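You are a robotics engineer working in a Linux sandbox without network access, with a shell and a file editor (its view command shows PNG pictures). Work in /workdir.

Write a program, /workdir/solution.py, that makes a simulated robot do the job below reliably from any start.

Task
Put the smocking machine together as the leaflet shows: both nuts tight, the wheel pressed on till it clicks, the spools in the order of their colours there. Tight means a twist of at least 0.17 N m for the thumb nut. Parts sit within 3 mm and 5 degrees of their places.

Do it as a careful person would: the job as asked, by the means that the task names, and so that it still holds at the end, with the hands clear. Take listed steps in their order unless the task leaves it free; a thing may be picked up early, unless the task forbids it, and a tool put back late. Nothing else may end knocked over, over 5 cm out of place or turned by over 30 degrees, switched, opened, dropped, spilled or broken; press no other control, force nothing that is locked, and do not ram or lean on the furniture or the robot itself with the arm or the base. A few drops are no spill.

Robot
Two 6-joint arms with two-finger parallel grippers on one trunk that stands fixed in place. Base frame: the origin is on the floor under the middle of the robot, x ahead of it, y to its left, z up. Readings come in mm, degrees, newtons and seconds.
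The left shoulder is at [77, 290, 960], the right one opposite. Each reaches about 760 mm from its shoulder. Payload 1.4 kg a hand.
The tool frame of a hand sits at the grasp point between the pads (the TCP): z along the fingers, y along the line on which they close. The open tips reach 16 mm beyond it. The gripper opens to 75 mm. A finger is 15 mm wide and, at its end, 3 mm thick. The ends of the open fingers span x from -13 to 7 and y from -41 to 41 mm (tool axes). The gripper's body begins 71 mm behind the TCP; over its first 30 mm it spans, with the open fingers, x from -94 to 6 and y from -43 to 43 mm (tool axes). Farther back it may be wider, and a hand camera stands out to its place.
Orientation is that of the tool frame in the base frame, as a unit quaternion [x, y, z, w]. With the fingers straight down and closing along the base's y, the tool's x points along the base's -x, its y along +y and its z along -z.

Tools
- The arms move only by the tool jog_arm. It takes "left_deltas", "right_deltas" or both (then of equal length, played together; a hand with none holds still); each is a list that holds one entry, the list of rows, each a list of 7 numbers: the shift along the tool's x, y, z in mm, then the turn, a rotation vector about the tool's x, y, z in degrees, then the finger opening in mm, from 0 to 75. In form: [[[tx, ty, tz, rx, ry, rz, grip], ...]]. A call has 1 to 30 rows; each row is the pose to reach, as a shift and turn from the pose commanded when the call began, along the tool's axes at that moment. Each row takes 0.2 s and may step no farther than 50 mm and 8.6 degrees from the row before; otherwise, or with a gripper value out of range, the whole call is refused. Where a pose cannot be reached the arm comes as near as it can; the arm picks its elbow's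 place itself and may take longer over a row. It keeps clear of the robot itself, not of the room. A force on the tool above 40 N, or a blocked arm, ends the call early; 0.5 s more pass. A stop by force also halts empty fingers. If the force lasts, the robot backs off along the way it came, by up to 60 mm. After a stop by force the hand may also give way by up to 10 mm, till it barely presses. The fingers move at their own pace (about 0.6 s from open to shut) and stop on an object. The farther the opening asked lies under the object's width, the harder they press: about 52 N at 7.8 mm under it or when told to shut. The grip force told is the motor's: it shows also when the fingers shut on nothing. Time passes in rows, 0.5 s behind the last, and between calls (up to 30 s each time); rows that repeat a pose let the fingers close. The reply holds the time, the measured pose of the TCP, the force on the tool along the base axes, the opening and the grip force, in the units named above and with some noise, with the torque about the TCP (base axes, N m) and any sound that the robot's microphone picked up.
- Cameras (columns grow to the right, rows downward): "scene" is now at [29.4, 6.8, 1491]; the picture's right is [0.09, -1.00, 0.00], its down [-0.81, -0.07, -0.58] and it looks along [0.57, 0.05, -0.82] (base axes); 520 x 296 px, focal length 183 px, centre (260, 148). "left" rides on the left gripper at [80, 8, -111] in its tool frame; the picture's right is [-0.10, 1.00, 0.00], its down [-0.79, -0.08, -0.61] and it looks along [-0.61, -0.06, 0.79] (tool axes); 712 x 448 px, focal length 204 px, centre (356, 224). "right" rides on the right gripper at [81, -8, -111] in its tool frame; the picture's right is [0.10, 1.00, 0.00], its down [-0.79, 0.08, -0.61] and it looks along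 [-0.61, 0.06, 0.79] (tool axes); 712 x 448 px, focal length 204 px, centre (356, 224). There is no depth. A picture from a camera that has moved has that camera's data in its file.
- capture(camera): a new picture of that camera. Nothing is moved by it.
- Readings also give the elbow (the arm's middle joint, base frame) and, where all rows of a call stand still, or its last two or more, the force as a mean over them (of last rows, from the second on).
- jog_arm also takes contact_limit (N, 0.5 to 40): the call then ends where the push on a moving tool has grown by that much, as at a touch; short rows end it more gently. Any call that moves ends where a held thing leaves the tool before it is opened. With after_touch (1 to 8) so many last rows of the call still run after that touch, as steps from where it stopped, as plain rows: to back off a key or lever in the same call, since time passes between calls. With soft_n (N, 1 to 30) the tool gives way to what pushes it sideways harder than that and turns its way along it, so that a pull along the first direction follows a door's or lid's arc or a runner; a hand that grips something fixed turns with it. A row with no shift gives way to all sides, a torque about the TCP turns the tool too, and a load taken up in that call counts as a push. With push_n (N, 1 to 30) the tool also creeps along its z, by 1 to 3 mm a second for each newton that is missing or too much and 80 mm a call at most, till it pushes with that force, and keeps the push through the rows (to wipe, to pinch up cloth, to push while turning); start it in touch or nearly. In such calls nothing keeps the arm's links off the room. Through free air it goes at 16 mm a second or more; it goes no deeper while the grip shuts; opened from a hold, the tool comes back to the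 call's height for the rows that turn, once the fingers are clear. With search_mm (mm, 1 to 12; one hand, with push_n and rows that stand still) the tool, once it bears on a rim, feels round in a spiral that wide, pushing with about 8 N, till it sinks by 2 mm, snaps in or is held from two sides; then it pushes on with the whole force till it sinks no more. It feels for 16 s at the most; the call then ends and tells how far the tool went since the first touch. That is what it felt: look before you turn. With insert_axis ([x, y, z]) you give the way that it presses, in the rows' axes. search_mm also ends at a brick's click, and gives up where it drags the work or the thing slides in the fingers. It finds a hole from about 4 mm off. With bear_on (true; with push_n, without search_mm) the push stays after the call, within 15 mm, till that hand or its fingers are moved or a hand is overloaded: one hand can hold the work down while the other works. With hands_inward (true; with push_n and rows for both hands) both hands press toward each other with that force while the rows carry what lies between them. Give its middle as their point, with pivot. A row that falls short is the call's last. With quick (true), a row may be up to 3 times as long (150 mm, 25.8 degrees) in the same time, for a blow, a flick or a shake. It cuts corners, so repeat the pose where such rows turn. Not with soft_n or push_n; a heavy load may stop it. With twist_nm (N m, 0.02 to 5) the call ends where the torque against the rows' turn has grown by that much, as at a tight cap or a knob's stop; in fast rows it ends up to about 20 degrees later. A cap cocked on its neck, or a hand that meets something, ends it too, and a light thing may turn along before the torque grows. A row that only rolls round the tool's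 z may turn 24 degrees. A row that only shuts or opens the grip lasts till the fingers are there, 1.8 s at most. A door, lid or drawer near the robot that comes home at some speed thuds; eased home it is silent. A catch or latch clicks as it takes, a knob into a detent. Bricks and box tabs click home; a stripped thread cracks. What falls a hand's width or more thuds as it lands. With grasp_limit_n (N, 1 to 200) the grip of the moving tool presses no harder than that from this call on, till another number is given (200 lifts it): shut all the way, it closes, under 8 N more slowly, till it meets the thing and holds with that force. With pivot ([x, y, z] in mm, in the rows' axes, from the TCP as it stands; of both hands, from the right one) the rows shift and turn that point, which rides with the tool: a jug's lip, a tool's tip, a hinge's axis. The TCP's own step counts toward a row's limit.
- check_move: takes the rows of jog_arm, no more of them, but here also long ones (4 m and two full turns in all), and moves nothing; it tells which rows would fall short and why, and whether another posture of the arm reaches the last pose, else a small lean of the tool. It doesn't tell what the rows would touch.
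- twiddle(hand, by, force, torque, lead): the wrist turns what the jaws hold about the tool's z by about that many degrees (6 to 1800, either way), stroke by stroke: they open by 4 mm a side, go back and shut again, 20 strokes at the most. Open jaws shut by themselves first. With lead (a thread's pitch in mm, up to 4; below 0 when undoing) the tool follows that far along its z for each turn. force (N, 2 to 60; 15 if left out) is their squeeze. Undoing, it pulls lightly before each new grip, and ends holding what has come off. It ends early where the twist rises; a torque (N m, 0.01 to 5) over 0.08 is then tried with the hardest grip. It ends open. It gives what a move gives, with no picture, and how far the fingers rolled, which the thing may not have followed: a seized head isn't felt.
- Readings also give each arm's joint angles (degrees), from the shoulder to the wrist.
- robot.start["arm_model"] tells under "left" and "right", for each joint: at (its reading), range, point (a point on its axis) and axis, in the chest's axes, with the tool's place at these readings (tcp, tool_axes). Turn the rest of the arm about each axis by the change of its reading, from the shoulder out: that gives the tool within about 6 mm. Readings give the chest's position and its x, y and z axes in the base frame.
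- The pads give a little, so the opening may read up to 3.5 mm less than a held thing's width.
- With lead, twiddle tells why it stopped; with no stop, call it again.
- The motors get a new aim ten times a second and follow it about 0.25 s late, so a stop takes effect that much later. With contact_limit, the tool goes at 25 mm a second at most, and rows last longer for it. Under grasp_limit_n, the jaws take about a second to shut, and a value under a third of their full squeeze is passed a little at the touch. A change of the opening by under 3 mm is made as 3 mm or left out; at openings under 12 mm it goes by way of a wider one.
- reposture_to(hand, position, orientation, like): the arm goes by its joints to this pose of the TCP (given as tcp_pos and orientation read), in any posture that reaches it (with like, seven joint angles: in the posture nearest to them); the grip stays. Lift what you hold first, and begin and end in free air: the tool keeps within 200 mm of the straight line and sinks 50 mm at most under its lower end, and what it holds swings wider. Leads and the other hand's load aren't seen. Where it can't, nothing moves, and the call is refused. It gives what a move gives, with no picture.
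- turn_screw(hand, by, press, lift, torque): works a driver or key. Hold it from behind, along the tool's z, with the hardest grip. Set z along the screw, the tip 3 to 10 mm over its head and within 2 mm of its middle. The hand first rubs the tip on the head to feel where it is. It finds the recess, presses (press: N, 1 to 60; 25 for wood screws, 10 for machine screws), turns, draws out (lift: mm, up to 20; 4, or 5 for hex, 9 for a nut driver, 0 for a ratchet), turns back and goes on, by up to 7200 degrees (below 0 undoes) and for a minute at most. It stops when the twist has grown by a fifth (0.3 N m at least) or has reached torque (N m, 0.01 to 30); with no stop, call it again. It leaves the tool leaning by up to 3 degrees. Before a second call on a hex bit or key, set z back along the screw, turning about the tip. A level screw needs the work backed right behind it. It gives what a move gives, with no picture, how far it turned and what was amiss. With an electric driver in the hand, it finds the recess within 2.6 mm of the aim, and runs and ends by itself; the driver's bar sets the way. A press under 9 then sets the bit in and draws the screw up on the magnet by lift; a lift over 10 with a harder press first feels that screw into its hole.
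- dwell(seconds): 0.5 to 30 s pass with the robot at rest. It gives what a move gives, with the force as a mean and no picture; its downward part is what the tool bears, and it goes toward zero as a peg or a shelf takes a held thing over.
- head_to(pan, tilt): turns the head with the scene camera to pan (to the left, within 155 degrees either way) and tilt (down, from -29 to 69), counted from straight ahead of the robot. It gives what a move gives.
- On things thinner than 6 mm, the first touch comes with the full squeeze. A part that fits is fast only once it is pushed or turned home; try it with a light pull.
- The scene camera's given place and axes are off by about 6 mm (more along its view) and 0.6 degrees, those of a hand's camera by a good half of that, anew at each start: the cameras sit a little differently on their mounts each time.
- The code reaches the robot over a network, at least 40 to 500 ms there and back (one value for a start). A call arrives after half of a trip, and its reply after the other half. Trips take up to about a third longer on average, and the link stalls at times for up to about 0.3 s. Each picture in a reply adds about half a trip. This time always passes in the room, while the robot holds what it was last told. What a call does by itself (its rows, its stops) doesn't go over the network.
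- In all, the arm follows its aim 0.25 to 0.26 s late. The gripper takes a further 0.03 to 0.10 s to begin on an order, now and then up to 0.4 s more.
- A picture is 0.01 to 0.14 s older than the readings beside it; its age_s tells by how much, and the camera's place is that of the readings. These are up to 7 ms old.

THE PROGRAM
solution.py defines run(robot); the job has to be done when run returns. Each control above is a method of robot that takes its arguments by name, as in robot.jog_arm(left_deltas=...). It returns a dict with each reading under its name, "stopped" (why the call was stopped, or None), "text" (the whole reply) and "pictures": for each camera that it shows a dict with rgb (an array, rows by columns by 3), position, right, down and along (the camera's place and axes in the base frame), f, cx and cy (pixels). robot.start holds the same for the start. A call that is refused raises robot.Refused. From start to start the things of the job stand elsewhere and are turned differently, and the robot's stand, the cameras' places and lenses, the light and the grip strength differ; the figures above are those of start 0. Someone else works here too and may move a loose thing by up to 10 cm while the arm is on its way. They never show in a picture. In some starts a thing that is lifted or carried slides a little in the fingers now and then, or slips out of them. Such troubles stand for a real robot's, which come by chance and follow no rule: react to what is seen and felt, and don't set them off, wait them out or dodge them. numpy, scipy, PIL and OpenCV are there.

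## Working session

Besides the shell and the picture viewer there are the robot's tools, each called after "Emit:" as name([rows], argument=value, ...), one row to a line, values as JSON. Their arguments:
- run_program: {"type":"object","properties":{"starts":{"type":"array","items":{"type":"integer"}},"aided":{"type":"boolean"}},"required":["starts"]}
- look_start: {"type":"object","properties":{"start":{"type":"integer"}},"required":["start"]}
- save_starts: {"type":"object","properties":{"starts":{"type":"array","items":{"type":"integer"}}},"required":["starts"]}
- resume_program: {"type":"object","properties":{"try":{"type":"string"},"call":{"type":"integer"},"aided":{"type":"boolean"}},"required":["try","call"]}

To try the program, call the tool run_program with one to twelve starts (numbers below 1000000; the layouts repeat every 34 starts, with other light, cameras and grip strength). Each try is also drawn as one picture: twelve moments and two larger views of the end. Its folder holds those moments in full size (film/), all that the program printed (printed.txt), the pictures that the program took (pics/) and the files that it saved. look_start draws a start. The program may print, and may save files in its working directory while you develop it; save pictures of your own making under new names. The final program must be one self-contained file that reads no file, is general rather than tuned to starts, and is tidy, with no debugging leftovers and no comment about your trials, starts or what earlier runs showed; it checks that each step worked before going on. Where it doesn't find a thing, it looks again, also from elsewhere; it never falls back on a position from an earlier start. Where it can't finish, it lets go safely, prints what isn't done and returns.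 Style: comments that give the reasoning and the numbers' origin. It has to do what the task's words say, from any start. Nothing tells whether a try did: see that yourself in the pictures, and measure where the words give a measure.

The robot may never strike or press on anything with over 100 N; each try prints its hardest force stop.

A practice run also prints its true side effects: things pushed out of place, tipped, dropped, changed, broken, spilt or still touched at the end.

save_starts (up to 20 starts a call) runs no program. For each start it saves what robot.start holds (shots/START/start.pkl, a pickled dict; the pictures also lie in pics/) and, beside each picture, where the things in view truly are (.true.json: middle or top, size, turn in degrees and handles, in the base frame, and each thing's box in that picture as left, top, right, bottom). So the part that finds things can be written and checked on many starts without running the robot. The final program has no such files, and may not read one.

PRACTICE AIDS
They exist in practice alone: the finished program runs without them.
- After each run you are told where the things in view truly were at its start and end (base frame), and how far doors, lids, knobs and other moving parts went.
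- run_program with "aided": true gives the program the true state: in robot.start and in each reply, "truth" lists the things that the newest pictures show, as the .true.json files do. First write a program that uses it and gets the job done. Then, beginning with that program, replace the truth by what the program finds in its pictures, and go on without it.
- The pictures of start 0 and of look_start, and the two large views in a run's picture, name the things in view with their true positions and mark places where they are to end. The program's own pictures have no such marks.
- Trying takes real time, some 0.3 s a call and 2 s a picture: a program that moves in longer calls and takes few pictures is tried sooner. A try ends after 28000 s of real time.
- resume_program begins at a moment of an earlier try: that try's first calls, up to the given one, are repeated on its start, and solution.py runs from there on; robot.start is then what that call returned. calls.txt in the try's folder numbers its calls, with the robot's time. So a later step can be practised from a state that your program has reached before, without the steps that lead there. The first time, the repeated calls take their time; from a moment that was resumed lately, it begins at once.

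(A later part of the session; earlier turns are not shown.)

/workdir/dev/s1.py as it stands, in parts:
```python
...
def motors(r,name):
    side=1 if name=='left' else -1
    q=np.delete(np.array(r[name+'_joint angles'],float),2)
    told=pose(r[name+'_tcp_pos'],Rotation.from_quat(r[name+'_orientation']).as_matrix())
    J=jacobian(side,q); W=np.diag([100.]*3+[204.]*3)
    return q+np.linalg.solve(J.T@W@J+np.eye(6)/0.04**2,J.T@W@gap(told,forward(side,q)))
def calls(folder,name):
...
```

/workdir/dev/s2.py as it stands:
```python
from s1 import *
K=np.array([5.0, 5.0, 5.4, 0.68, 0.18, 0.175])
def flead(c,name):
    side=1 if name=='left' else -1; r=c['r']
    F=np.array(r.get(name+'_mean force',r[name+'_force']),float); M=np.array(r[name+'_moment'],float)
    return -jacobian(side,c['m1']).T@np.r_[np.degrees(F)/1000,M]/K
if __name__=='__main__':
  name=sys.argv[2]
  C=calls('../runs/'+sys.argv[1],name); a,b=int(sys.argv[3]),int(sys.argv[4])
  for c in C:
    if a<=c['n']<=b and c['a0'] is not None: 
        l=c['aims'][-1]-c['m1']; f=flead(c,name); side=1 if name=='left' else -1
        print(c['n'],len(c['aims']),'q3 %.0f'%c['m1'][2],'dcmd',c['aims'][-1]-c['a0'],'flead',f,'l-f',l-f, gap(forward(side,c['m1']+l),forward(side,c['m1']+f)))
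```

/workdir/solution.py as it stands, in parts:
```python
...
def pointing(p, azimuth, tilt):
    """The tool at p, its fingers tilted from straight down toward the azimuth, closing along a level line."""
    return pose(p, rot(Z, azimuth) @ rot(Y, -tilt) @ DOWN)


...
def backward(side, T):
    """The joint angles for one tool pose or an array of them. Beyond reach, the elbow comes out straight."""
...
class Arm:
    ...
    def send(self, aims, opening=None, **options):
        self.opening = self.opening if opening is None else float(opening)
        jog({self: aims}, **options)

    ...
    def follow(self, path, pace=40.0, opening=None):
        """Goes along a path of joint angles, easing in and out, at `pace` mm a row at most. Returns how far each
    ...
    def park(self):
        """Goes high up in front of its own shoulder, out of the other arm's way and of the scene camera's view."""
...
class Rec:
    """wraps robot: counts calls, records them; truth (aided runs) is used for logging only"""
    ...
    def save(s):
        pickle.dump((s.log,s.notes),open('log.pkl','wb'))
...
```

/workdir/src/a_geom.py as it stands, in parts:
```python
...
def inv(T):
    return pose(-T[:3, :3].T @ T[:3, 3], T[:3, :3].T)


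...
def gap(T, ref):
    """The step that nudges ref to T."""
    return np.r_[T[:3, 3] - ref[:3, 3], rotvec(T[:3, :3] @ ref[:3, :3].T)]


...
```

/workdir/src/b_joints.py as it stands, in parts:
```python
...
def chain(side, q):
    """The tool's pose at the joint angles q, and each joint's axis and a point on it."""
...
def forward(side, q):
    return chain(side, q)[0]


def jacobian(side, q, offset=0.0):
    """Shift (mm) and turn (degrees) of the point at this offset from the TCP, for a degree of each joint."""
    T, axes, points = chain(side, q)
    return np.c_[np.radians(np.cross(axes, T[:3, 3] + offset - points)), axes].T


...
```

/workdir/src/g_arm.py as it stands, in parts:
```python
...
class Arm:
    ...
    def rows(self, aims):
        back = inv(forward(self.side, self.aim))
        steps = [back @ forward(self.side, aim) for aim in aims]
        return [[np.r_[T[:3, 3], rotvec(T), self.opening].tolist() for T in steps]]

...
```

```bash
cd /workdir/dev; cat > s4.py <<'EOF'
from s2 import *
np.set_printoptions(precision=2,suppress=True,linewidth=200)
for run in ('027_start103','027_start123'):
  for name in ('left','right'):
    side=1 if name=='left' else -1
    C=calls('../runs/'+run,name); R=[]
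    for c in C:
        if c['a0'] is None or c['r'].get('stopped'): continue
        r=c['r']; F=np.array(r.get(name+'_mean force',r[name+'_force']),float); M=np.array(r[name+'_moment'],float)
        J=jacobian(side,c['m1']); last=c['aims'][-1]-c['aims'][max(-len(c['aims']),-6)]
        if len(c['aims'])>9 and forward(side,c['m1'])[2,3]>865:
            R.append(np.r_[last,-J[:3].T@np.degrees(F)/1000,-J[3:].T@M])
    R=np.array(R); print(run,name,len(R))
    for j in range(6):
        ok=np.abs(R[:,j])>1; s=np.sign(R[ok,j]); a=R[ok,6+j]; b=R[ok,12+j]
        out=''
        for nm,v in (('F',a),('M',b),('F+M',a+b)):
            A=np.c_[s,np.ones_like(s)]; x=np.linalg.lstsq(A,v,rcond=None)[0]; out+=' %s fr %.2f off %.2f sd %.2f |'%(nm,*x,(v-A@x).std())
        print(' j',j,ok.sum(),out)
EOF
python s4.py
```

```text
027_start103 left 69
 j 0 66  F fr 0.11 off -0.01 sd 0.21 | M fr -0.02 off 0.00 sd 0.05 | F+M fr 0.08 off -0.00 sd 0.21 |
 j 1 63  F fr -0.42 off -0.29 sd 0.51 | M fr -0.01 off -0.00 sd 0.06 | F+M fr -0.43 off -0.29 sd 0.48 |
 j 2 62  F fr 1.67 off -0.22 sd 1.01 | M fr -0.00 off 0.00 sd 0.06 | F+M fr 1.66 off -0.22 sd 1.00 |
 j 3 56  F fr 0.03 off -0.08 sd 1.58 | M fr 0.06 off -0.01 sd 0.03 | F+M fr 0.10 off -0.09 sd 1.58 |
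 j 4 11  F fr -0.02 off 0.04 sd 0.08 | M fr 0.05 off -0.01 sd 0.02 | F+M fr 0.03 off 0.04 sd 0.08 |
 j 5 64  F fr -0.00 off 0.01 sd 0.05 | M fr 0.05 off 0.00 sd 0.02 | F+M fr 0.05 off 0.01 sd 0.05 |
027_start103 right 78
 j 0 57  F fr 0.19 off -0.02 sd 0.18 | M fr -0.02 off 0.00 sd 0.06 | F+M fr 0.17 off -0.02 sd 0.19 |
 j 1 58  F fr -0.26 off -0.15 sd 0.72 | M fr -0.02 off -0.01 sd 0.05 | F+M fr -0.28 off -0.15 sd 0.70 |
 j 2 52  F fr 1.52 off -0.16 sd 1.12 | M fr -0.00 off -0.00 sd 0.05 | F+M fr 1.52 off -0.16 sd 1.11 |
 j 3 43  F fr -0.07 off 0.27 sd 1.22 | M fr 0.07 off 0.01 sd 0.08 | F+M fr -0.01 off 0.28 sd 1.24 |
 j 4 13  F fr 0.03 off 0.19 sd 0.31 | M fr 0.15 off 0.08 sd 0.14 | F+M fr 0.18 off 0.27 sd 0.43 |
 j 5 60  F fr 0.02 off -0.03 sd 0.11 | M fr 0.04 off -0.01 sd 0.03 | F+M fr 0.07 off -0.03 sd 0.11 |
027_start123 left 39
 j 0 34  F fr 0.24 off -0.03 sd 0.30 | M fr -0.01 off 0.01 sd 0.05 | F+M fr 0.22 off -0.02 sd 0.29 |
 j 1 33  F fr -0.61 off -0.49 sd 0.43 | M fr -0.03 off -0.01 sd 0.05 | F+M fr -0.64 off -0.50 sd 0.44 |
 j 2 35  F fr 1.90 off -0.54 sd 1.12 | M fr 0.02 off -0.00 sd 0.05 | F+M fr 1.92 off -0.54 sd 1.14 |
 j 3 35  F fr 0.77 off -0.18 sd 1.52 | M fr 0.06 off -0.02 sd 0.02 | F+M fr 0.83 off -0.20 sd 1.52 |
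 j 4 12  F fr -0.09 off -0.02 sd 0.14 | M fr 0.07 off 0.00 sd 0.02 | F+M fr -0.02 off -0.02 sd 0.14 |
 j 5 29  F fr 0.02 off 0.01 sd 0.08 | M fr 0.04 off 0.01 sd 0.03 | F+M fr 0.05 off 0.02 sd 0.10 |
027_start123 right 40
 j 0 38  F fr 0.13 off -0.06 sd 0.21 | M fr -0.03 off 0.02 sd 0.04 | F+M fr 0.10 off -0.04 sd 0.21 |
 j 1 36  F fr -0.46 off -0.34 sd 0.48 | M fr -0.03 off -0.01 sd 0.05 | F+M fr -0.49 off -0.36 sd 0.47 |
 j 2 36  F fr 1.72 off -0.39 sd 1.04 | M fr 0.03 off -0.01 sd 0.05 | F+M fr 1.74 off -0.40 sd 1.04 |
 j 3 38  F fr 0.97 off -0.36 sd 1.32 | M fr 0.05 off -0.01 sd 0.02 | F+M fr 1.02 off -0.37 sd 1.31 |
 j 4 8  F fr 0.04 off 0.01 sd 0.12 | M fr 0.04 off 0.00 sd 0.02 | F+M fr 0.07 off 0.02 sd 0.11 |
 j 5 36  F fr -0.02 off 0.00 sd 0.06 | M fr 0.04 off -0.01 sd 0.02 | F+M fr 0.02 off -0.00 sd 0.06 |
```

```bash
cd /workdir; cat build.py; cat dev/ed.py; cat > dev/x_ramp.py <<'EOF'
def run(robot):
    robot = Rec(robot)
    arms=[Arm(robot,'left'),Arm(robot,'right')]
    for a in arms: a.park()
    arm=arms[0]; rng=np.random.default_rng(1); R=[]
    def go(aims,tag):
        arm.send(list(aims)); R.append((tag,np.array(aims),arm.motors.copy(),arm.force.copy(),arm.moment.copy()))
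    for p,az,tilt in (((540,150,900),-15,15),((430,200,900),-25,15)):
        q=backward(1,pointing(p,az,tilt)); arm.follow(np.linspace(arm.q,q,10)); base=arm.aim.copy()
        for j in (1,2,3,4,5,0):
            for s in list(np.arange(1,13))+list(np.arange(11,-13,-1))+list(np.arange(-11,1)):
                a=base.copy(); a[j]+=s*(0.1 if j<3 else 0.14); go([a],('ramp',p[0],j))
        for k in range(24):
            c=base+rng.normal(0,0.4,6)
            amp=np.array([0.25,0.55,0.4,0.8,0.8,0.8])*(1,1.5,2.2)[k%3]
            half=(1,2)[k//3%2]
            n=28//half
            go([c+amp*(-1)**i*(1-i/n) for i in range(n) for _ in range(half)]+[c]*2,('dither',p[0],k%3,half))
    pickle.dump(R,open('R.pkl','wb')); robot.save()
EOF
python build.py dev dev/x_ramp.py; tail -25 solution.py | head -5
```

```text
import sys,re,glob
dev='dev' in sys.argv[1:]
parts=[]
for f in sorted(glob.glob('/workdir/src/[a-z]_*.py'),key=lambda f:f.replace('e_view','e_a')):
    lines=[l for l in open(f).read().split('\n') if not re.match(r'from [a-z]_\w+ import \*',l) and (dev or not l.endswith('# DEV'))]
    parts.append('\n'.join(lines).strip('\n'))
s=re.sub(r'\n{4,}','\n\n\n','\n\n\n'.join(parts))+'\n'
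if dev: s+='\n\n'+open('/workdir/dev/harness.py').read()+''.join('\n'+open(a).read() for a in sys.argv[2:])
open('/workdir/solution.py','w').write(s); compile(s,'s','exec'); print(len(s.split('\n')),'lines')
def sub(f,a,b,n=1):
    f='/workdir/src/'+f+'.py' if '/' not in f else f
    s=open(f).read(); assert s.count(a)>=1,(f,a); assert n!=1 or s.count(a)==1,(f,a,s.count(a)); open(f,'w').write(s.replace(a,b))
def cut(f,a,b,new):
    """replace from marker a up to (not incl.) marker b (None: end)"""
    f='/workdir/src/'+f+'.py'
    s=open(f).read(); assert s.count(a)==1,(f,a,s.count(a)); i=s.index(a); j=len(s) if b is None else s.index(b,i+1)
    open(f,'w').write(s[:i]+new+s[j:])
2507 lines
        c=view.project(c)[0]; x0=int(np.clip(c[0]-r,0,view.size[0]-2*r)); y0=int(np.clip(c[1]-r,0,view.size[1]-2*r))
        im=cv2.resize(view.rgb[y0:y0+2*r,x0:x0+2*r,::-1],None,fx=sc,fy=sc,interpolation=cv2.INTER_CUBIC)
        uv=np.round((view.project(view.edges(things,others)[0])[0]-[x0,y0]+.5)*sc-.5).astype(int); uv=uv[((uv>=0)&(uv<2*r*sc)).all(1)]
        im[uv[:,1],uv[:,0]]=(0,255,255); im=np.ascontiguousarray(im[::-1,::-1]); cv2.putText(im,str(s.n),(3,14),0,.5,(0,255,255),1)
        cv2.imwrite('dbg_%04d.jpg'%s.n,im,[cv2.IMWRITE_JPEG_QUALITY,92])
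```

Emit:
run_program(starts=[103])

```text
start 103: the program crashed; ended at 784 s after 607 calls; force stops 0; side effects: none; picture: runs/028_start103/film.png
truly, at the start (base frame, mm): slotted cheek middle [510.0, 285.0, 793.0], turned -90.0 degrees; bearing block middle [435.0, 275.0, 756.0], turned 103.0 degrees; top strap middle [298.0, 40.0, 753.0], turned 103.0 degrees; slotted cheek middle [510.0, 215.0, 793.0], turned -90.0 degrees; bearing block middle [330.0, 470.0, 747.0], turned 126.0 degrees; top strap middle [353.0, -104.0, 753.0], turned 147.0 degrees; drive roller middle [460.0, -260.0, 767.0], turned 180.0 degrees; top roller middle [530.0, -250.0, 767.0], turned 180.0 degrees; gathering spool middle [330.0, 200.0, 764.0], turned -90.0 degrees; gathering spool middle [400.0, 427.0, 755.0], turned 174.0 degrees; gathering spool middle [444.0, 171.0, 764.0], turned 173.0 degrees; gathering spool middle [458.0, 391.0, 764.0], turned -108.0 degrees; gathering spool middle [308.0, 292.0, 764.0], turned -147.0 degrees; thumb nut middle [347.0, -198.0, 756.0], turned 102.0 degrees; thumb nut middle [262.0, -271.0, 751.0], turned 63.0 degrees; hand wheel middle [336.0, -320.0, 773.0], turned 180.0 degrees
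truly, at the end (base frame, mm): slotted cheek middle [510.0, 285.0, 793.0], turned -90.0 degrees; bearing block middle [435.0, 275.0, 756.0], turned 103.0 degrees; top strap middle [298.0, 40.0, 753.0], turned 103.0 degrees; slotted cheek middle [510.0, 215.0, 793.0], turned -90.0 degrees; bearing block middle [330.0, 470.0, 747.0], turned 126.0 degrees; top strap middle [353.0, -104.0, 753.0], turned 147.0 degrees; drive roller middle [460.0, -260.0, 767.0], turned 180.0 degrees; top roller middle [530.0, -250.0, 767.0], turned 180.0 degrees; gathering spool middle [330.0, 200.0, 764.0], turned -90.0 degrees; gathering spool middle [400.0, 427.0, 755.0], turned 174.0 degrees; gathering spool middle [444.0, 171.0, 764.0], turned 173.0 degrees; gathering spool middle [458.0, 391.0, 764.0], turned -108.0 degrees; gathering spool middle [308.0, 292.0, 764.0], turned -147.0 degrees; thumb nut middle [347.0, -198.0, 756.0], turned 102.0 degrees; thumb nut middle [262.0, -271.0, 751.0], turned 63.0 degrees; hand wheel middle [336.0, -320.0, 773.0], turned 180.0 degrees
Traceback (most recent call last):
  File "solution.py", line 2505, in run
    go([c+amp*(-1)**i*(1-i/n) for i in range(n) for _ in range(half)]+[c]*2,('dither',p[0],k%3,half))
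    ~~^^^^^^^^^^^^^^^^^^^^^^^^^^^^^^^^^^^^^^^^^^^^^^^^^^^^^^^^^^^^^^^^^^^^^^^^^^^^^^^^^^^^^^^^^^^^^^^
  File "solution.py", line 2494, in go
    arm.send(list(aims)); R.append((tag,np.array(aims),arm.motors.copy(),arm.force.copy(),arm.moment.copy()))
    ~~~~~~~~^^^^^^^^^^^^
  File "solution.py", line 1285, in send
    jog({self: aims}, **options)
    ~~~^^^^^^^^^^^^^^^^^^^^^^^^^
  File "solution.py", line 1145, in jog
    raise Trouble("a move was refused: %s" % refusal) from None
<run_path>.Trouble: a move was refused: row 2 steps farther than a row can; nothing moved
```

```bash
cd /workdir/dev; cat > s5.py <<'EOF'
from s1 import *
C=calls('../runs/028_start103','left')
R=[c for c in C if c['a0'] is not None]
print(len(R),[ (c['n'],len(c['aims'])) for c in R if len(c['aims'])>1][:4])
ramps=[c for c in R if len(c['aims'])==1]
W,H=320,150; img=np.full((2*H*3,W*4,3),255,np.uint8)
cols=[(0,0,0),(0,0,255),(0,160,0),(255,0,0),(200,0,200),(0,160,200)]
for b in range(12):
    seg=ramps[b*48:(b+1)*48]
    if not seg: break
    a=np.array([c['aims'][-1] for c in seg]); m=np.array([c['m1'] for c in seg]); a0=seg[0]['a0']; m0=seg[0]['m0']
    x0,y0=(b%4)*W,(b//4)*2*H; j=np.abs(a-a0).max(0).argmax()
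    def pl(v,col,t=1): cv2.polylines(img,[np.c_[x0+10+np.arange(len(v))*6.2,y0+H-v*80].astype(np.int32)],False,col,t,cv2.LINE_AA)
    pl((a-a0)[:,j],(180,180,180),2)
    for k in range(6): pl((m-m0)[:,k],cols[k])
    cv2.putText(img,'joint %d q3=%d'%(j+1,m0[2]),(x0+10,y0+15),0,.5,cols[j],1)
cv2.imwrite('../pics/a.png',img)
for c in R:
    if len(c['aims'])==30: print(c['n'],np.abs(c['aims'][0]-c['aims'][-1])[1].round(2),'half',1+int(np.abs(c['aims'][0]-c['aims'][1]).max()<1e-3),'lead',c['aims'][-1]-c['m1'])
EOF
python s5.py
```

```text
598 [(3, 17), (292, 30), (293, 30), (294, 30)]
292 0.53 half 1 lead [ 0.04  0.28 -1.81  1.32 -0.17  0.68]
293 0.8 half 1 lead [ 0.04  0.42 -1.65  1.44 -0.35  0.54]
294 1.17 half 1 lead [ 0.03  0.63 -2.47  1.64 -0.23  0.39]
295 0.53 half 2 lead [-0.08  0.31 -2.44  1.1  -0.34  0.42]
296 0.8 half 2 lead [ 0.03  0.43 -2.17  1.46 -0.14  0.5 ]
297 1.17 half 2 lead [ 0.05  0.32 -2.47  1.68 -0.29  0.47]
298 0.53 half 1 lead [ 0.03  0.56 -2.28  1.44 -0.34  0.24]
299 0.8 half 1 lead [-0.02  0.56 -1.92  1.33 -0.22  0.39]
300 1.17 half 1 lead [-0.    0.55 -2.63  1.67 -0.31  0.6 ]
301 0.53 half 2 lead [ 0.06  0.67 -2.55  1.45 -0.14  0.56]
302 0.79 half 2 lead [-0.    0.31 -1.62  1.27 -0.24  0.3 ]
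303 1.17 half 2 lead [-0.09  0.71 -2.69  1.37 -0.25  0.29]
304 0.53 half 1 lead [-0.03  0.65 -2.72  1.67 -0.28  0.31]
305 0.8 half 1 lead [-0.03  0.59 -2.3   1.39 -0.31  0.44]
306 1.17 half 1 lead [ 0.03  0.37 -1.97  1.23 -0.25  0.5 ]
307 0.53 half 2 lead [-0.03  0.52 -2.68  1.38 -0.31  0.4 ]
308 0.79 half 2 lead [ 0.01  0.43 -2.49  1.45 -0.11  0.45]
309 1.17 half 2 lead [ 0.07  0.4  -1.84  1.21 -0.1   0.48]
310 0.53 half 1 lead [ 0.09  0.52 -2.71  1.37 -0.08  0.73]
311 0.8 half 1 lead [ 0.04  0.74 -2.65  1.42 -0.35  0.44]
312 1.16 half 1 lead [ 0.03  0.69 -2.22  1.52 -0.3   0.39]
313 0.53 half 2 lead [ 0.02  0.3  -1.51  1.1  -0.27  0.4 ]
314 0.8 half 2 lead [-0.01  0.46 -2.14  1.79 -0.27  0.43]
315 1.17 half 2 lead [ 0.1   0.75 -3.17  1.42 -0.17  0.59]
```

View /workdir/pics/a.png

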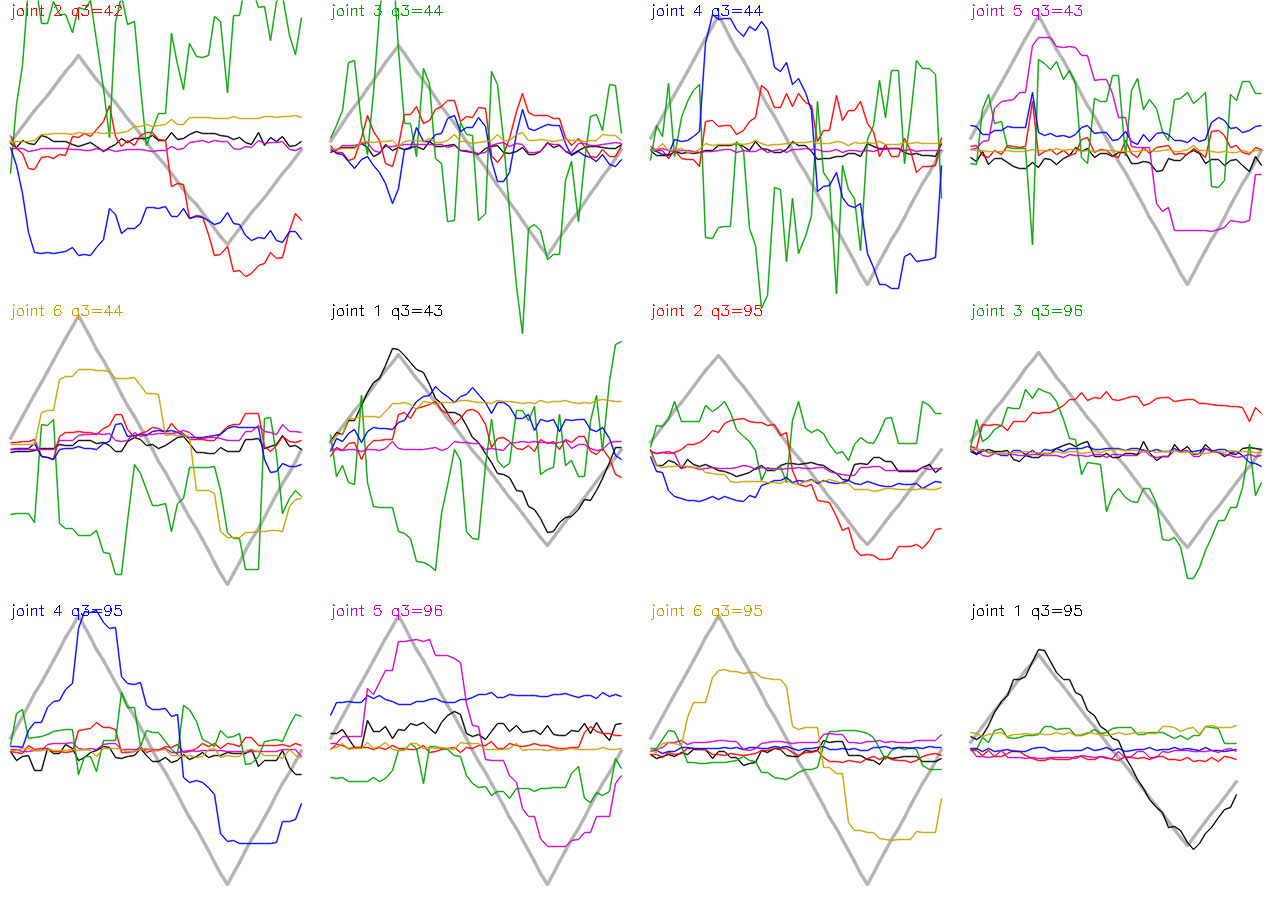

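```bash
cd /workdir/dev; cat > s6.py <<'EOF'
from s1 import *
C=calls('../runs/028_start103','left')
ramps=[c for c in C if c['a0'] is not None and len(c['aims'])==1]
for b in map(int,sys.argv[1:]):
    seg=ramps[b*48:(b+1)*48]; a0=seg[0]['a0']; m0=seg[0]['m0']
    for c in seg[:38]:
        F=np.array(c['r']['left_force']); J=jacobian(1,c['m1']); t=-J[:3].T@np.degrees(F)/1000
        print(c['n'],'%5.2f'%(c['aims'][-1]-a0).sum(),c['m1']-m0,t[:3],c['r']['clock'])
    print()
EOF
python s6.py 4 5
```

```text
196  0.14 [-0.03  0.1  -0.8   0.01  0.01  0.06] [ 0.33 -1.36 -2.21] 210.8
197  0.28 [-0.02  0.1  -0.8   0.02  0.01  0.07] [ 0.06  0.05 -0.27] 211.8
198  0.42 [-0.02  0.1  -0.8   0.01  0.01  0.07] [-0.03 -0.09 -0.34] 212.8
199  0.56 [-0.02  0.1  -0.8   0.01  0.01  0.07] [ 0.37  0.19 -0.2 ] 213.8
200  0.70 [-0.    0.14 -0.91  0.08  0.    0.07] [-0.13 -1.85 -2.64] 214.9
201  0.84 [ 0.02 -0.08  0.32 -0.09  0.01  0.47] [0.41 1.47 3.07] 215.9
202  0.98 [ 0.02 -0.09  0.31 -0.1   0.01  0.5 ] [-0.11  1.67  2.96] 216.9
203  1.12 [ 0.02 -0.12  0.38 -0.12  0.01  0.5 ] [0.31 1.41 2.74] 217.9
204  1.26 [ 0.06  0.17 -0.91  0.01  0.12  0.88] [-0.41 -2.18 -3.5 ] 218.9
205  1.40 [ 0.05  0.22 -0.98  0.02  0.12  0.91] [ 0.04 -1.91 -3.13] 219.9
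206  1.54 [ 0.05  0.22 -0.98  0.02  0.12  0.91] [-0.46 -1.16 -2.5 ] 220.9
207  1.68 [ 0.12  0.23 -1.06  0.04  0.19  1.01] [ 0.11 -1.84 -3.2 ] 222.0
208  1.54 [ 0.11  0.22 -1.07  0.02  0.19  1.  ] [-0.16 -1.88 -3.04] 222.9
209  1.40 [ 0.11  0.22 -1.07  0.02  0.19  1.  ] [-0.61 -1.3  -2.56] 224.0
210  1.26 [ 0.08  0.2  -1.    0.    0.2   0.99] [0.05 0.66 0.31] 225.0
211  1.12 [ 0.1   0.27 -1.28  0.09  0.2   1.  ] [ 0.12 -1.84 -3.06] 226.0
212  0.98 [ 0.06  0.3  -1.3   0.11  0.21  0.98] [-0.44 -1.22 -2.44] 227.1
213  0.84 [-0.02  0.44 -1.56  0.32  0.12  0.89] [-0.02 -1.81 -3.2 ] 228.1
214  0.70 [-0.02  0.45 -1.56  0.33  0.11  0.9 ] [ 0.31 -2.15 -3.26] 229.1
215  0.56 [ 0.11  0.25 -0.89  0.17  0.12  0.9 ] [0.14 0.96 1.78] 230.2
216  0.42 [ 0.16  0.15 -0.18  0.19  0.22  0.91] [0.12 0.97 2.2 ] 231.1
217  0.28 [ 0.13  0.21 -0.3   0.2   0.17  0.81] [ 0.08 -1.4  -1.6 ] 232.2
218  0.14 [ 0.06  0.23 -0.49  0.19  0.19  0.71] [ 0.22 -1.76 -2.01] 233.2
219  0.00 [ 0.06  0.28 -0.69  0.23  0.19  0.71] [-0.24 -1.3  -1.67] 234.2
220 -0.14 [ 0.02  0.26 -0.69  0.25  0.2   0.69] [-0.39 -1.06 -1.41] 235.2
221 -0.28 [ 0.05  0.22 -0.66  0.24  0.21  0.18] [-0.31  0.11  0.25] 236.2
222 -0.42 [ 0.1   0.33 -1.02  0.25  0.21  0.2 ] [ 0.06 -1.49 -2.21] 237.2
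223 -0.56 [ 0.16  0.24 -0.66  0.22  0.21  0.18] [0.43 1.54 1.96] 238.3
224 -0.70 [ 0.16  0.21 -0.6   0.18  0.24  0.18] [-0.5   1.49  1.77] 239.3
225 -0.84 [ 0.08  0.13 -0.22  0.15  0.22  0.16] [-0.29  1.09  2.35] 240.3
226 -0.98 [-0.04  0.13 -0.21  0.16  0.15 -0.51] [0.02 0.7  1.83] 241.3
227 -1.12 [-0.04  0.13 -0.21  0.16  0.15 -0.51] [-0.02  0.61  1.8 ] 242.3
228 -1.26 [-0.05  0.12 -0.21  0.16  0.15 -0.51] [-0.01  0.64  1.65] 243.3
229 -1.40 [-0.04  0.12 -0.21  0.18  0.15 -0.54] [-0.15  0.63  1.6 ] 244.3
230 -1.54 [ 0.03  0.2  -0.5   0.2   0.15 -1.02] [ 0.21 -1.26 -1.69] 245.3
231 -1.68 [-0.01  0.3  -1.03  0.27  0.12 -1.1 ] [-0.26 -1.58 -2.53] 246.4
232 -1.54 [-0.02  0.32 -1.1   0.29  0.12 -1.1 ] [-0.2  -0.99 -2.19] 247.4
233 -1.40 [-0.02  0.32 -1.1   0.28  0.12 -1.1 ] [ 0.12 -1.65 -2.5 ] 248.4

244  0.10 [ 0.11 -0.09  0.2  -0.01  0.02  0.1 ] [0.39 1.73 2.21] 259.5
245  0.20 [ 0.22  0.03 -0.33  0.14  0.01  0.2 ] [ 0.5  -0.68 -1.26] 260.7
246  0.30 [ 0.2  -0.   -0.19  0.1  -0.01  0.2 ] [0.03 0.88 1.37] 261.7
247  0.40 [ 0.37  0.08 -0.41  0.21  0.01  0.39] [ 0.06 -1.73 -2.63] 262.7
248  0.50 [ 0.37  0.09 -0.43  0.26  0.01  0.39] [ 0.12 -1.66 -2.41] 263.7
249  0.60 [ 0.55 -0.12  0.69  0.09 -0.02  0.42] [-0.    0.9   2.54] 264.7
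250  0.70 [ 0.72  0.04 -0.4   0.24  0.01  0.42] [ 0.1  -0.64 -1.25] 265.8
251  0.79 [ 0.84  0.11 -0.71  0.28  0.01  0.42] [ 0.29 -1.46 -2.3 ] 266.8
252  0.89 [ 0.89  0.12 -0.72  0.27 -0.    0.4 ] [ 0.67 -0.68 -1.39] 267.8
253  0.99 [ 1.05  0.13 -0.72  0.27  0.02  0.49] [ 0.4  -0.82 -1.92] 268.8
254  1.09 [ 1.27  0.13 -0.72  0.26  0.1   0.59] [-0.11 -1.35 -2.18] 269.8
255  1.19 [ 1.25  0.45 -1.02  0.35  0.02  0.58] [ 0.36 -0.88 -2.1 ] 270.8
256  1.09 [ 1.19  0.47 -1.05  0.37  0.01  0.6 ] [-0.17 -1.53 -2.62] 271.9
257  0.99 [ 1.09  0.4  -1.11  0.5   0.01  0.57] [0.24 0.56 0.23] 273.1
258  0.89 [ 1.    0.52 -1.39  0.6   0.    0.51] [ 0.25 -1.8  -3.02] 274.1
259  0.79 [ 0.97  0.54 -1.41  0.67  0.01  0.6 ] [-0.73 -1.28 -2.64] 275.1
260  0.70 [ 0.81  0.57 -1.44  0.68  0.02  0.59] [-0.33 -1.63 -2.42] 276.1
261  0.60 [ 0.64  0.61 -1.5   0.79  0.03  0.57] [-0.16  0.74  0.58] 277.1
262  0.50 [ 0.58  0.5  -0.79  0.71 -0.    0.6 ] [0.01 0.54 1.31] 278.3
263  0.40 [ 0.47  0.46 -0.44  0.67  0.01  0.6 ] [-0.02 -0.72 -0.25] 279.5
264  0.30 [0.47 0.32 0.   0.6  0.11 0.6 ] [0.14 1.48 3.07] 280.5
265  0.20 [ 0.43  0.4  -0.13  0.67  0.09  0.62] [-0.13 -0.59 -0.35] 281.5
266  0.10 [ 0.31  0.49 -1.01  0.69  0.09  0.61] [-0.16  0.24 -0.17] 282.6
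267 -0.00 [ 0.15  0.5  -1.11  0.78  0.08  0.61] [-0.4  -1.43 -2.57] 283.6
268 -0.10 [ 0.09  0.47 -1.12  0.7   0.08  0.59] [-0.55  1.35  1.57] 284.6
269 -0.20 [-0.04  0.32 -0.2   0.59  0.    0.59] [0.11 1.29 2.75] 285.6
270 -0.30 [-0.16  0.03  0.38  0.46  0.02  0.59] [0.02 1.8  3.38] 286.6
271 -0.40 [-0.3   0.15 -0.13  0.59  0.01  0.61] [ 0.46 -1.69 -1.65] 287.7
272 -0.50 [-0.31  0.16 -0.22  0.59 -0.01  0.61] [-0.38 -1.65 -1.93] 288.7
273 -0.60 [-0.34  0.11 -0.17  0.54  0.08  0.6 ] [-0.58 -0.56 -0.25] 289.7
274 -0.70 [-0.5   0.01  0.5   0.39  0.1   0.59] [-0.15  0.66  1.71] 290.7
275 -0.79 [-0.52  0.01  0.49  0.39  0.1   0.58] [0.08 0.43 1.73] 291.7
276 -0.89 [-0.7   0.05  0.37  0.44  0.09  0.6 ] [-0.28 -1.59 -1.17] 292.8
277 -0.99 [-0.74 -0.01  0.54  0.24  0.11  0.58] [0.01 1.63 2.79] 293.8
278 -1.09 [-0.85  0.13 -0.3   0.38  0.1   0.61] [-0.15 -0.75 -0.92] 294.8
279 -1.19 [-1.03  0.09 -0.24  0.36  0.09  0.6 ] [0.01 0.93 1.7 ] 295.8
280 -1.09 [-1.02  0.11 -0.22  0.38  0.08  0.6 ] [0.02 1.36 1.63] 296.8
281 -0.99 [-0.91  0.    0.44  0.23  0.09  0.61] [-0.06  1.    2.04] 297.8
```

```bash
cd /workdir/dev; cat > s7.py <<'EOF'
from s1 import *
FR=np.array([0.14, 0.36, 0.24, 0.52, 0.5, 0.54])
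def grav(side,q):
    # torque patterns: masses at elbow, wrist, hand
    T,axes,pts=chain(side,q); out=[]
    for p,first in ((pts[2],2),(pts[3],3),(T[:3,3]-T[:3,2]*130-T[:3,0]*40,6)):
        t=np.cross(axes,p-pts)[:,2]/1000; t[first:]=0; out.append(t/np.array([5.0, 5.0, 5.4, 0.68, 0.18, 0.175]))
    return np.array(out).T
for run in sys.argv[1:]:
  for name in ('left','right'):
    side=1 if name=='left' else -1
    C=calls('../runs/'+run,name); rows=[]
    for c in C:
        if c['r'].get('stopped'): break
        if c['a0'] is None: continue
        if len(c['aims'])>9 and np.abs(c['aims'][-1]-c['a0']).max()>8 and c['aims'][-1][2]>36:
            d=np.diff(np.vstack([c['a0'],c['aims']]),axis=0); s=np.zeros(6)
            p=c['m0'].copy()
            for a in c['aims']: p=np.clip(p,a-FR,a+FR)
            s=(c['aims'][-1]-p)/FR
            q=c['m1']; J=jacobian(side,q); T=forward(side,q)
            lever=np.eye(6); r=T[:3,3]-[400,0,850]; lever[:3,3:]=-np.radians(np.array([[0,-r[2],r[1]],[r[2],0,-r[0]],[-r[1],r[0],0]]))
            rows.append((c['aims'][-1]-q,s,np.linalg.solve(J,lever),grav(side,q),np.linalg.inv(J)))
    if len(rows)<10: continue
    y=np.array([r[0] for r in rows]); print(run,name,len(rows))
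    blocks=dict(fr=[np.diag(r[1]) for r in rows],joint=[np.eye(6)]*len(rows),G=[r[2] for r in rows],grav=[r[3] for r in rows])
    for model in (('fr','joint'),('fr','G'),('fr','grav'),('fr','G','grav'),('fr','joint','grav'),('fr','joint','G','grav')):
        A=np.concatenate([np.array(blocks[b]) for b in model],2); w=1/np.array([.07,.15,.3,.25,.15,.2])
        x=np.linalg.lstsq((A*w[:,None]).reshape(-1,A.shape[2]),(y*w).ravel(),rcond=None)[0]; res=y-A@x
        print('  ','+'.join(model),res.std(0), x if model==('fr','G','grav') else '')
EOF
python s7.py 027_start103 027_start123
```

```text
027_start103 left 92
   fr+joint [0.13 0.38 0.81 0.45 0.24 0.19] 
   fr+G [0.11 0.27 0.45 0.32 0.14 0.16] 
   fr+grav [0.13 0.39 0.82 0.5  0.31 0.19] 
   fr+G+grav [0.11 0.27 0.45 0.32 0.13 0.16] [ 0.04  0.27  0.09  0.47  0.31  0.46  3.64 -2.98  7.21 -0.49 -0.43  0.37  2.65 -4.51  2.6 ]
   fr+joint+grav [0.13 0.33 0.82 0.46 0.24 0.19] 
   fr+joint+G+grav [0.11 0.27 0.44 0.31 0.13 0.16] 
027_start103 right 87
   fr+joint [0.17 0.31 0.48 0.81 1.   0.38] 
   fr+G [0.15 0.23 0.37 0.78 1.   0.35] 
   fr+grav [0.17 0.33 0.49 0.82 1.   0.38] 
   fr+G+grav [0.15 0.24 0.37 0.79 0.99 0.35] [ 0.05  0.22 -0.03  0.52  0.52  0.39  1.81 -0.25 -0.27 -0.28  0.28 -0.4   3.44 -6.85  1.38]
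   fr+joint+grav [0.17 0.28 0.49 0.81 1.   0.38] 
   fr+joint+G+grav [0.14 0.23 0.37 0.78 0.99 0.35] 
027_start123 left 54
   fr+joint [0.14 0.25 0.69 0.42 0.2  0.21] 
   fr+G [0.09 0.17 0.29 0.28 0.16 0.14] 
   fr+grav [0.14 0.48 0.72 0.37 0.29 0.24] 
   fr+G+grav [0.09 0.16 0.3  0.29 0.13 0.14] [ 0.09  0.32  0.07  0.5   0.41  0.38  2.56 -3.71  4.61 -0.71  0.27  0.34  7.74 -5.54  2.24]
   fr+joint+grav [0.14 0.18 0.71 0.42 0.19 0.21] 
   fr+joint+G+grav [0.09 0.16 0.29 0.28 0.13 0.15] 
027_start123 right 54
   fr+joint [0.14 0.27 0.65 0.43 0.28 0.2 ] 
   fr+G [0.08 0.19 0.3  0.35 0.17 0.15] 
   fr+grav [0.14 0.32 0.65 0.46 0.3  0.2 ] 
   fr+G+grav [0.08 0.18 0.3  0.34 0.17 0.15] [ 0.05  0.26  0.12  0.48  0.38  0.42  2.06  3.43  3.71  0.64  0.36 -0.37  2.19 -3.6   2.95]
   fr+joint+grav [0.14 0.21 0.66 0.43 0.28 0.2 ] 
   fr+joint+G+grav [0.08 0.18 0.3  0.34 0.17 0.15] 
```

```bash
cd /workdir/dev; cat > s8.py <<'EOF'
from s1 import *
C=calls('../runs/028_start103','left')
G={}
for c in C:
    if c['a0'] is None: continue
    g=gap(forward(1,c['m1']),forward(1,c['aims'][-1]))
    if len(c['aims'])==30:
        key=(np.abs(c['aims'][0]-c['aims'][-1])[1].round(1),1+int(np.abs(c['aims'][0]-c['aims'][1]).max()<1e-3))
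        G.setdefault(key,[]).append(g)
for k,v in G.items(): print(k,np.array(v).mean(0),np.array(v).std(0))
A=np.vstack(list(G.values())); print(A.mean(0),A.std(0))
EOF
python s8.py
```

```text
(np.float64(0.5), 1) [-1.72  1.89 -6.5   0.46  0.31 -0.38] [0.97 0.47 0.93 0.04 0.23 0.21]
(np.float64(0.8), 1) [-0.96  1.67 -4.71  0.45  0.03 -0.35] [1.24 0.57 0.92 0.1  0.25 0.04]
(np.float64(1.2), 1) [-1.14  1.76 -5.66  0.45  0.12 -0.36] [0.45 0.14 1.1  0.08 0.15 0.09]
(np.float64(0.5), 2) [-2.31  1.83 -6.6   0.54  0.45 -0.36] [1.36 0.28 1.68 0.15 0.33 0.06]
(np.float64(0.8), 2) [-0.72  1.2  -5.96  0.35  0.11 -0.34] [1.05 0.26 1.1  0.04 0.28 0.07]
(np.float64(1.2), 2) [-2.36  2.03 -6.93  0.48  0.46 -0.36] [1.38 0.76 1.43 0.12 0.26 0.04]
[-1.54  1.73 -6.06  0.45  0.25 -0.36] [1.29 0.53 1.43 0.11 0.31 0.1 ]
```

```bash
cd /workdir; grep -n "TROUBLE\|DONE\|=====\|!!" runs/027_start123/trace.txt | cut -c1-150; sed -n 62,127p runs/027_start109/trace.txt | grep -v "^look" | cut -c1-150; cat dev/truthlib.py
```

```text
42:===== cheek [ 51.   214.87 750.64] right 7.1 to [ 25. -85. 753.] call 57
73:TROUBLE right cheek the cheek jams 84 200.4
81:===== cheek [-115.98 -159.83  749.15] right 0.5 to [ 26.63 -85.14 753.  ] call 99
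108:DONE right cheek 124 287.2
109:===== cheek [ 49.82 284.57 750.96] left 5.7 to [ 25.33  84.85 753.  ] call 124
138:DONE left cheek 152 340.0
139:===== drive roller [   0.17 -250.    766.92] right 2.8 to [ 25.98  -0.15 787.  ] call 152
172:TROUBLE drive roller the drive roller does not sit right 185 405.4
178:===== drive roller [ 25.65  -2.95 786.98] right 2.7 to [ 25.98  -0.15 787.  ] call 191
210:DONE drive roller 220 479.9
211:===== bearing block [-88.42 350.02 756.39] left 12.5 to [-160.    20.   756.1] call 220
222:TROUBLE right bearing block the bearing block does not sit in the fingers as it should 231 507.1
233:===== bearing block [-68.54 368.89 756.11] left 12.1 to [-160.    20.   756.1] call 245
248:===== bearing block [-160.26   19.07  756.07] right 2.7 to [ 26.45 -85.25 800.  ] call 264
280:DONE right bearing block 295 637.4
281:===== top strap [-35.12 138.08 753.23] left 2.3 to [-150.     30.    753.45] call 295
298:TROUBLE left bearing block no grasp brings the bearing block to its place 316 687.7
306:===== spool [ 60.1  163.91 763.99] left 2.1 to [-80.  360.  764.1] call 321
322:TROUBLE left bearing block no grasp brings the bearing block to its place 342 763.6
330:===== spool [-77.64 354.91 764.05] left 0.0 to [-60.  280.  764.1] call 348
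347:TROUBLE left bearing block no grasp brings the bearing block to its place 368 828.1
355:TROUBLE left bearing block no grasp brings the bearing block to its place 373 842.5
385:TROUBLE left bearing block no grasp brings the bearing block to its place 399 934.4
393:TROUBLE left bearing block no grasp brings the bearing block to its place 405 983.2
401:TROUBLE left bearing block no grasp brings the bearing block to its place 411 1008.5
409:TROUBLE left bearing block no grasp brings the bearing block to its place 417 1033.8
sits cheek 0.77 555 [-1.08 -0.28  0.91 -0.16 -0.07 -0.19] [ 25. -85. 753.]
DONE right cheek 71 139.6
===== cheek [ 49.73 284.98 751.03] left 0.9 to [ 25.  85. 753.] call 71
sight cheek 0.73 249 [-0.47 -0.17 -0.   -0.17  0.19 -0.23] #74 T(0.6 -0.0 -0.3)
sight cheek 0.72 249 [-0.4  -0.01 -0.05 -0.05  0.15  0.05] #76 T(0.9 -0.0 -0.2)
  at part [-0.24 -0.94 -0.01  0.04  0.02 -0.22]
  width 11.6 12.0 [-6.87  2.23  0.95]
  held 0.76 217 [ 0.92 -0.    0.15  0.05 -0.08 -0.05] [ 0.92 -0.36  0.15  0.16 -0.08 -0.22] #80 T(0.1 -0.6 -0.4)
  hold 0 0.76 257 [-0.68  0.03 -0.32 -0.04 -0.79  0.14] 11.6 [ 1.6 -1.6 -4. ] #82 T(0.5 -0.5 -0.7)
base 0.91 1730 0.85 1375 [ 0.18 -0.28  0.01] [ 0.18 -0.28  0.01]
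  hold 0 0.77 259 [-0.14  0.01 -0.27  0.04 -0.32 -0.05] 11.6 [0.2 0.2 2.1] #84 T(0.6 -0.1 -1.0)
  hold 0 0.75 251 [ 0.04 -0.    0.03  0.03  0.04 -0.08] 11.6 [-4.2  3.6  0.6] #86 T(0.6 -0.7 -0.8)
  over [-0.27 -0.79  3.49] [-0.17 -0.08  0.14]
  over [-2.02  1.11  1.44] [0.08 0.25 0.19]
  over [-1.11  0.23  2.27] [-0.03  0.11  0.17]
  hold 0 0.73 244 [ 0.18  0.03 -0.07 -0.01  0.1  -0.  ] 11.6 [-6.5  6.1  4.1] #91 T(0.9 -0.1 -0.7)
  rim 12 [0. 0. 0.] 12.4 [-6.5  6.1  4.1]
  hold 2 0.76 261 [ 5.49  0.14 -1.68 -0.    3.85  0.1 ] 11.6 [ 2.8 -1.7 -3.6] #93 T(3.4 0.1 0.5)
  over [-2.26  0.51  0.36] [ 0.06  0.61 -0.08]
  over [-1.16  1.74  0.95] [0.04 0.54 0.11]
  over [-0.01 -0.75  2.92] [-0.19  0.26 -0.02]
  hold 0 0.76 240 [ 0.27  0.06  0.1  -0.07  0.54  0.05] 11.6 [ 5.8 -5.7  4. ] #98 T(3.1 0.1 0.1)
  rim 12 [0. 0. 0.] 10.6 [ 5.8 -5.7  4. ]
  hold 0 0.76 237 [ 0.25  0.05  0.12 -0.06  0.42  0.01] 11.6 [-5.1  0.1 12.6] #100 T(3.8 -0.4 1.0)
  seat 9.8 [-5.1  0.1 12.6]
  hold 0 0.78 242 [ 0.17  0.06  0.07 -0.03  0.21  0.02] 11.6 [-9.2  5.7  9.5] #102 T(3.9 -0.7 1.4)
  seat 9.4 [-9.2  5.7  9.5]
  hold 0 0.79 242 [ 0.13  0.05 -0.01 -0.04  0.12  0.01] 11.6 [-7.7  3.8 11.4] #104 T(3.7 -0.6 1.5)
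  seat 9.3 [-7.7  3.8 11.4]
TROUBLE left cheek the cheek jams 105 204.8
TROUBLE left cheek there is no way to put the cheek aside 107 207.6
TROUBLE left cheek there is no way to put the cheek aside 109 219.3
TROUBLE left cheek there is no way to put the cheek aside 111 231.0
TROUBLE left cheek there is no way to put the cheek aside 113 242.7
TROUBLE left cheek there is no way to put the cheek aside 115 254.4
TROUBLE left cheek there is no way to put the cheek aside 117 266.1
TROUBLE left cheek there is no way to put the cheek aside 119 277.5
JUDGE right cheek [ 1.   0.  -0.2] yaw -90.0 tilt 0
JUDGE left cheek [-11.   10.   67.8] yaw -90.0 tilt 2
JUDGE drive roller [ -25.  -250.8  -20. ] yaw 180.0 tilt 90
JUDGE right bearing block [ 25. 455. -44.] yaw 30.0 tilt 0
JUDGE left bearing block [ 25. 285. -44.] yaw 30.0 tilt 0
JUDGE top roller [  45. -250.  -46.] yaw 180.0 tilt 90
JUDGE right top strap [-112.   246.   -71.3] yaw -20.0 tilt 0
JUDGE left top strap [-112.    76.   -71.3] yaw -20.0 tilt 0
JUDGE right thumb nut [-141.5  -70.   -79.5] yaw -135.0 tilt 0
JUDGE left thumb nut [-188.5 -166.   -79.5] yaw -173.0 tilt 0
JUDGE hand wheel [-148.  -209.8  -14. ] yaw 180.0 tilt 90
JUDGE spool 1 from the left [-83.  70. -16.] yaw -90.0 tilt 0
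JUDGE spool 2 from the left [ 97.  94. -16.] yaw 101.0 tilt 0
JUDGE spool 3 from the left [ 97. 134. -16.] yaw 101.0 tilt 0
JUDGE spool 4 from the left [ 97. 174. -16.] yaw 101.0 tilt 0
JUDGE spool 5 from the left [ 97. 214. -16.] yaw 101.0 tilt 0
END clock 317 calls 125 real 404 cpu 120 base [0. 0.] yaw -90.0 worst right bearing block 457.8, left bearing block 289.5, right top strap 279.5
import sys; sys.path[:0]=['/workdir/src','/workdir/dev']
import json,pickle
from o_job import *
def TH(k,T):
    t=Thing(k); t.T=T; t.lost=False; return t
np.set_printoptions(precision=2,suppress=True,linewidth=190)
KINDS={'slotted cheek':CHEEK,'bearing block':BLOCK,'top strap':STRAP,'drive roller':DRIVE_ROLLER,'top roller':TOP_ROLLER,'gathering spool':SPOOL,'thumb nut':NUT,'hand wheel':WHEEL}
def truth(s):
    T={}
    for c in ('scene','left','right'):
        for t in json.load(open(f'/workdir/shots/{s%34}/pics/000_{c}.true.json'))['things']: T[(t['name'],tuple(t['centre']))]=t
    return list(T.values())
def board_of(tr):
    c=[t for t in tr if t['name']=='top roller'][0]['centre']; return pose((c[0]-70,c[1]+250,0))
def thing_of(t,B):
    k=KINDS[t['name']]; p=apply(inv(B),t['centre']); yaw=t['yaw']+90; tilt=t['tilt']
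    if k is CHEEK: return TH(k,pose((p[0],p[1],751)))
    if k is DRIVE_ROLLER: return TH(k,pose((p[0],-250,766.8),LYING))
    if k is TOP_ROLLER: return TH(k,pose((p[0],p[1],766.8),LYING))
    if k is WHEEL: return TH(k,pose((-123.5,-320,772.7),LYING))
    R=rot(Z,yaw)@rot(X,tilt)
    return TH(k,pose(p,R))
def things_of(tr,B): return [thing_of(t,B) for t in tr if t['name'] in KINDS]
```

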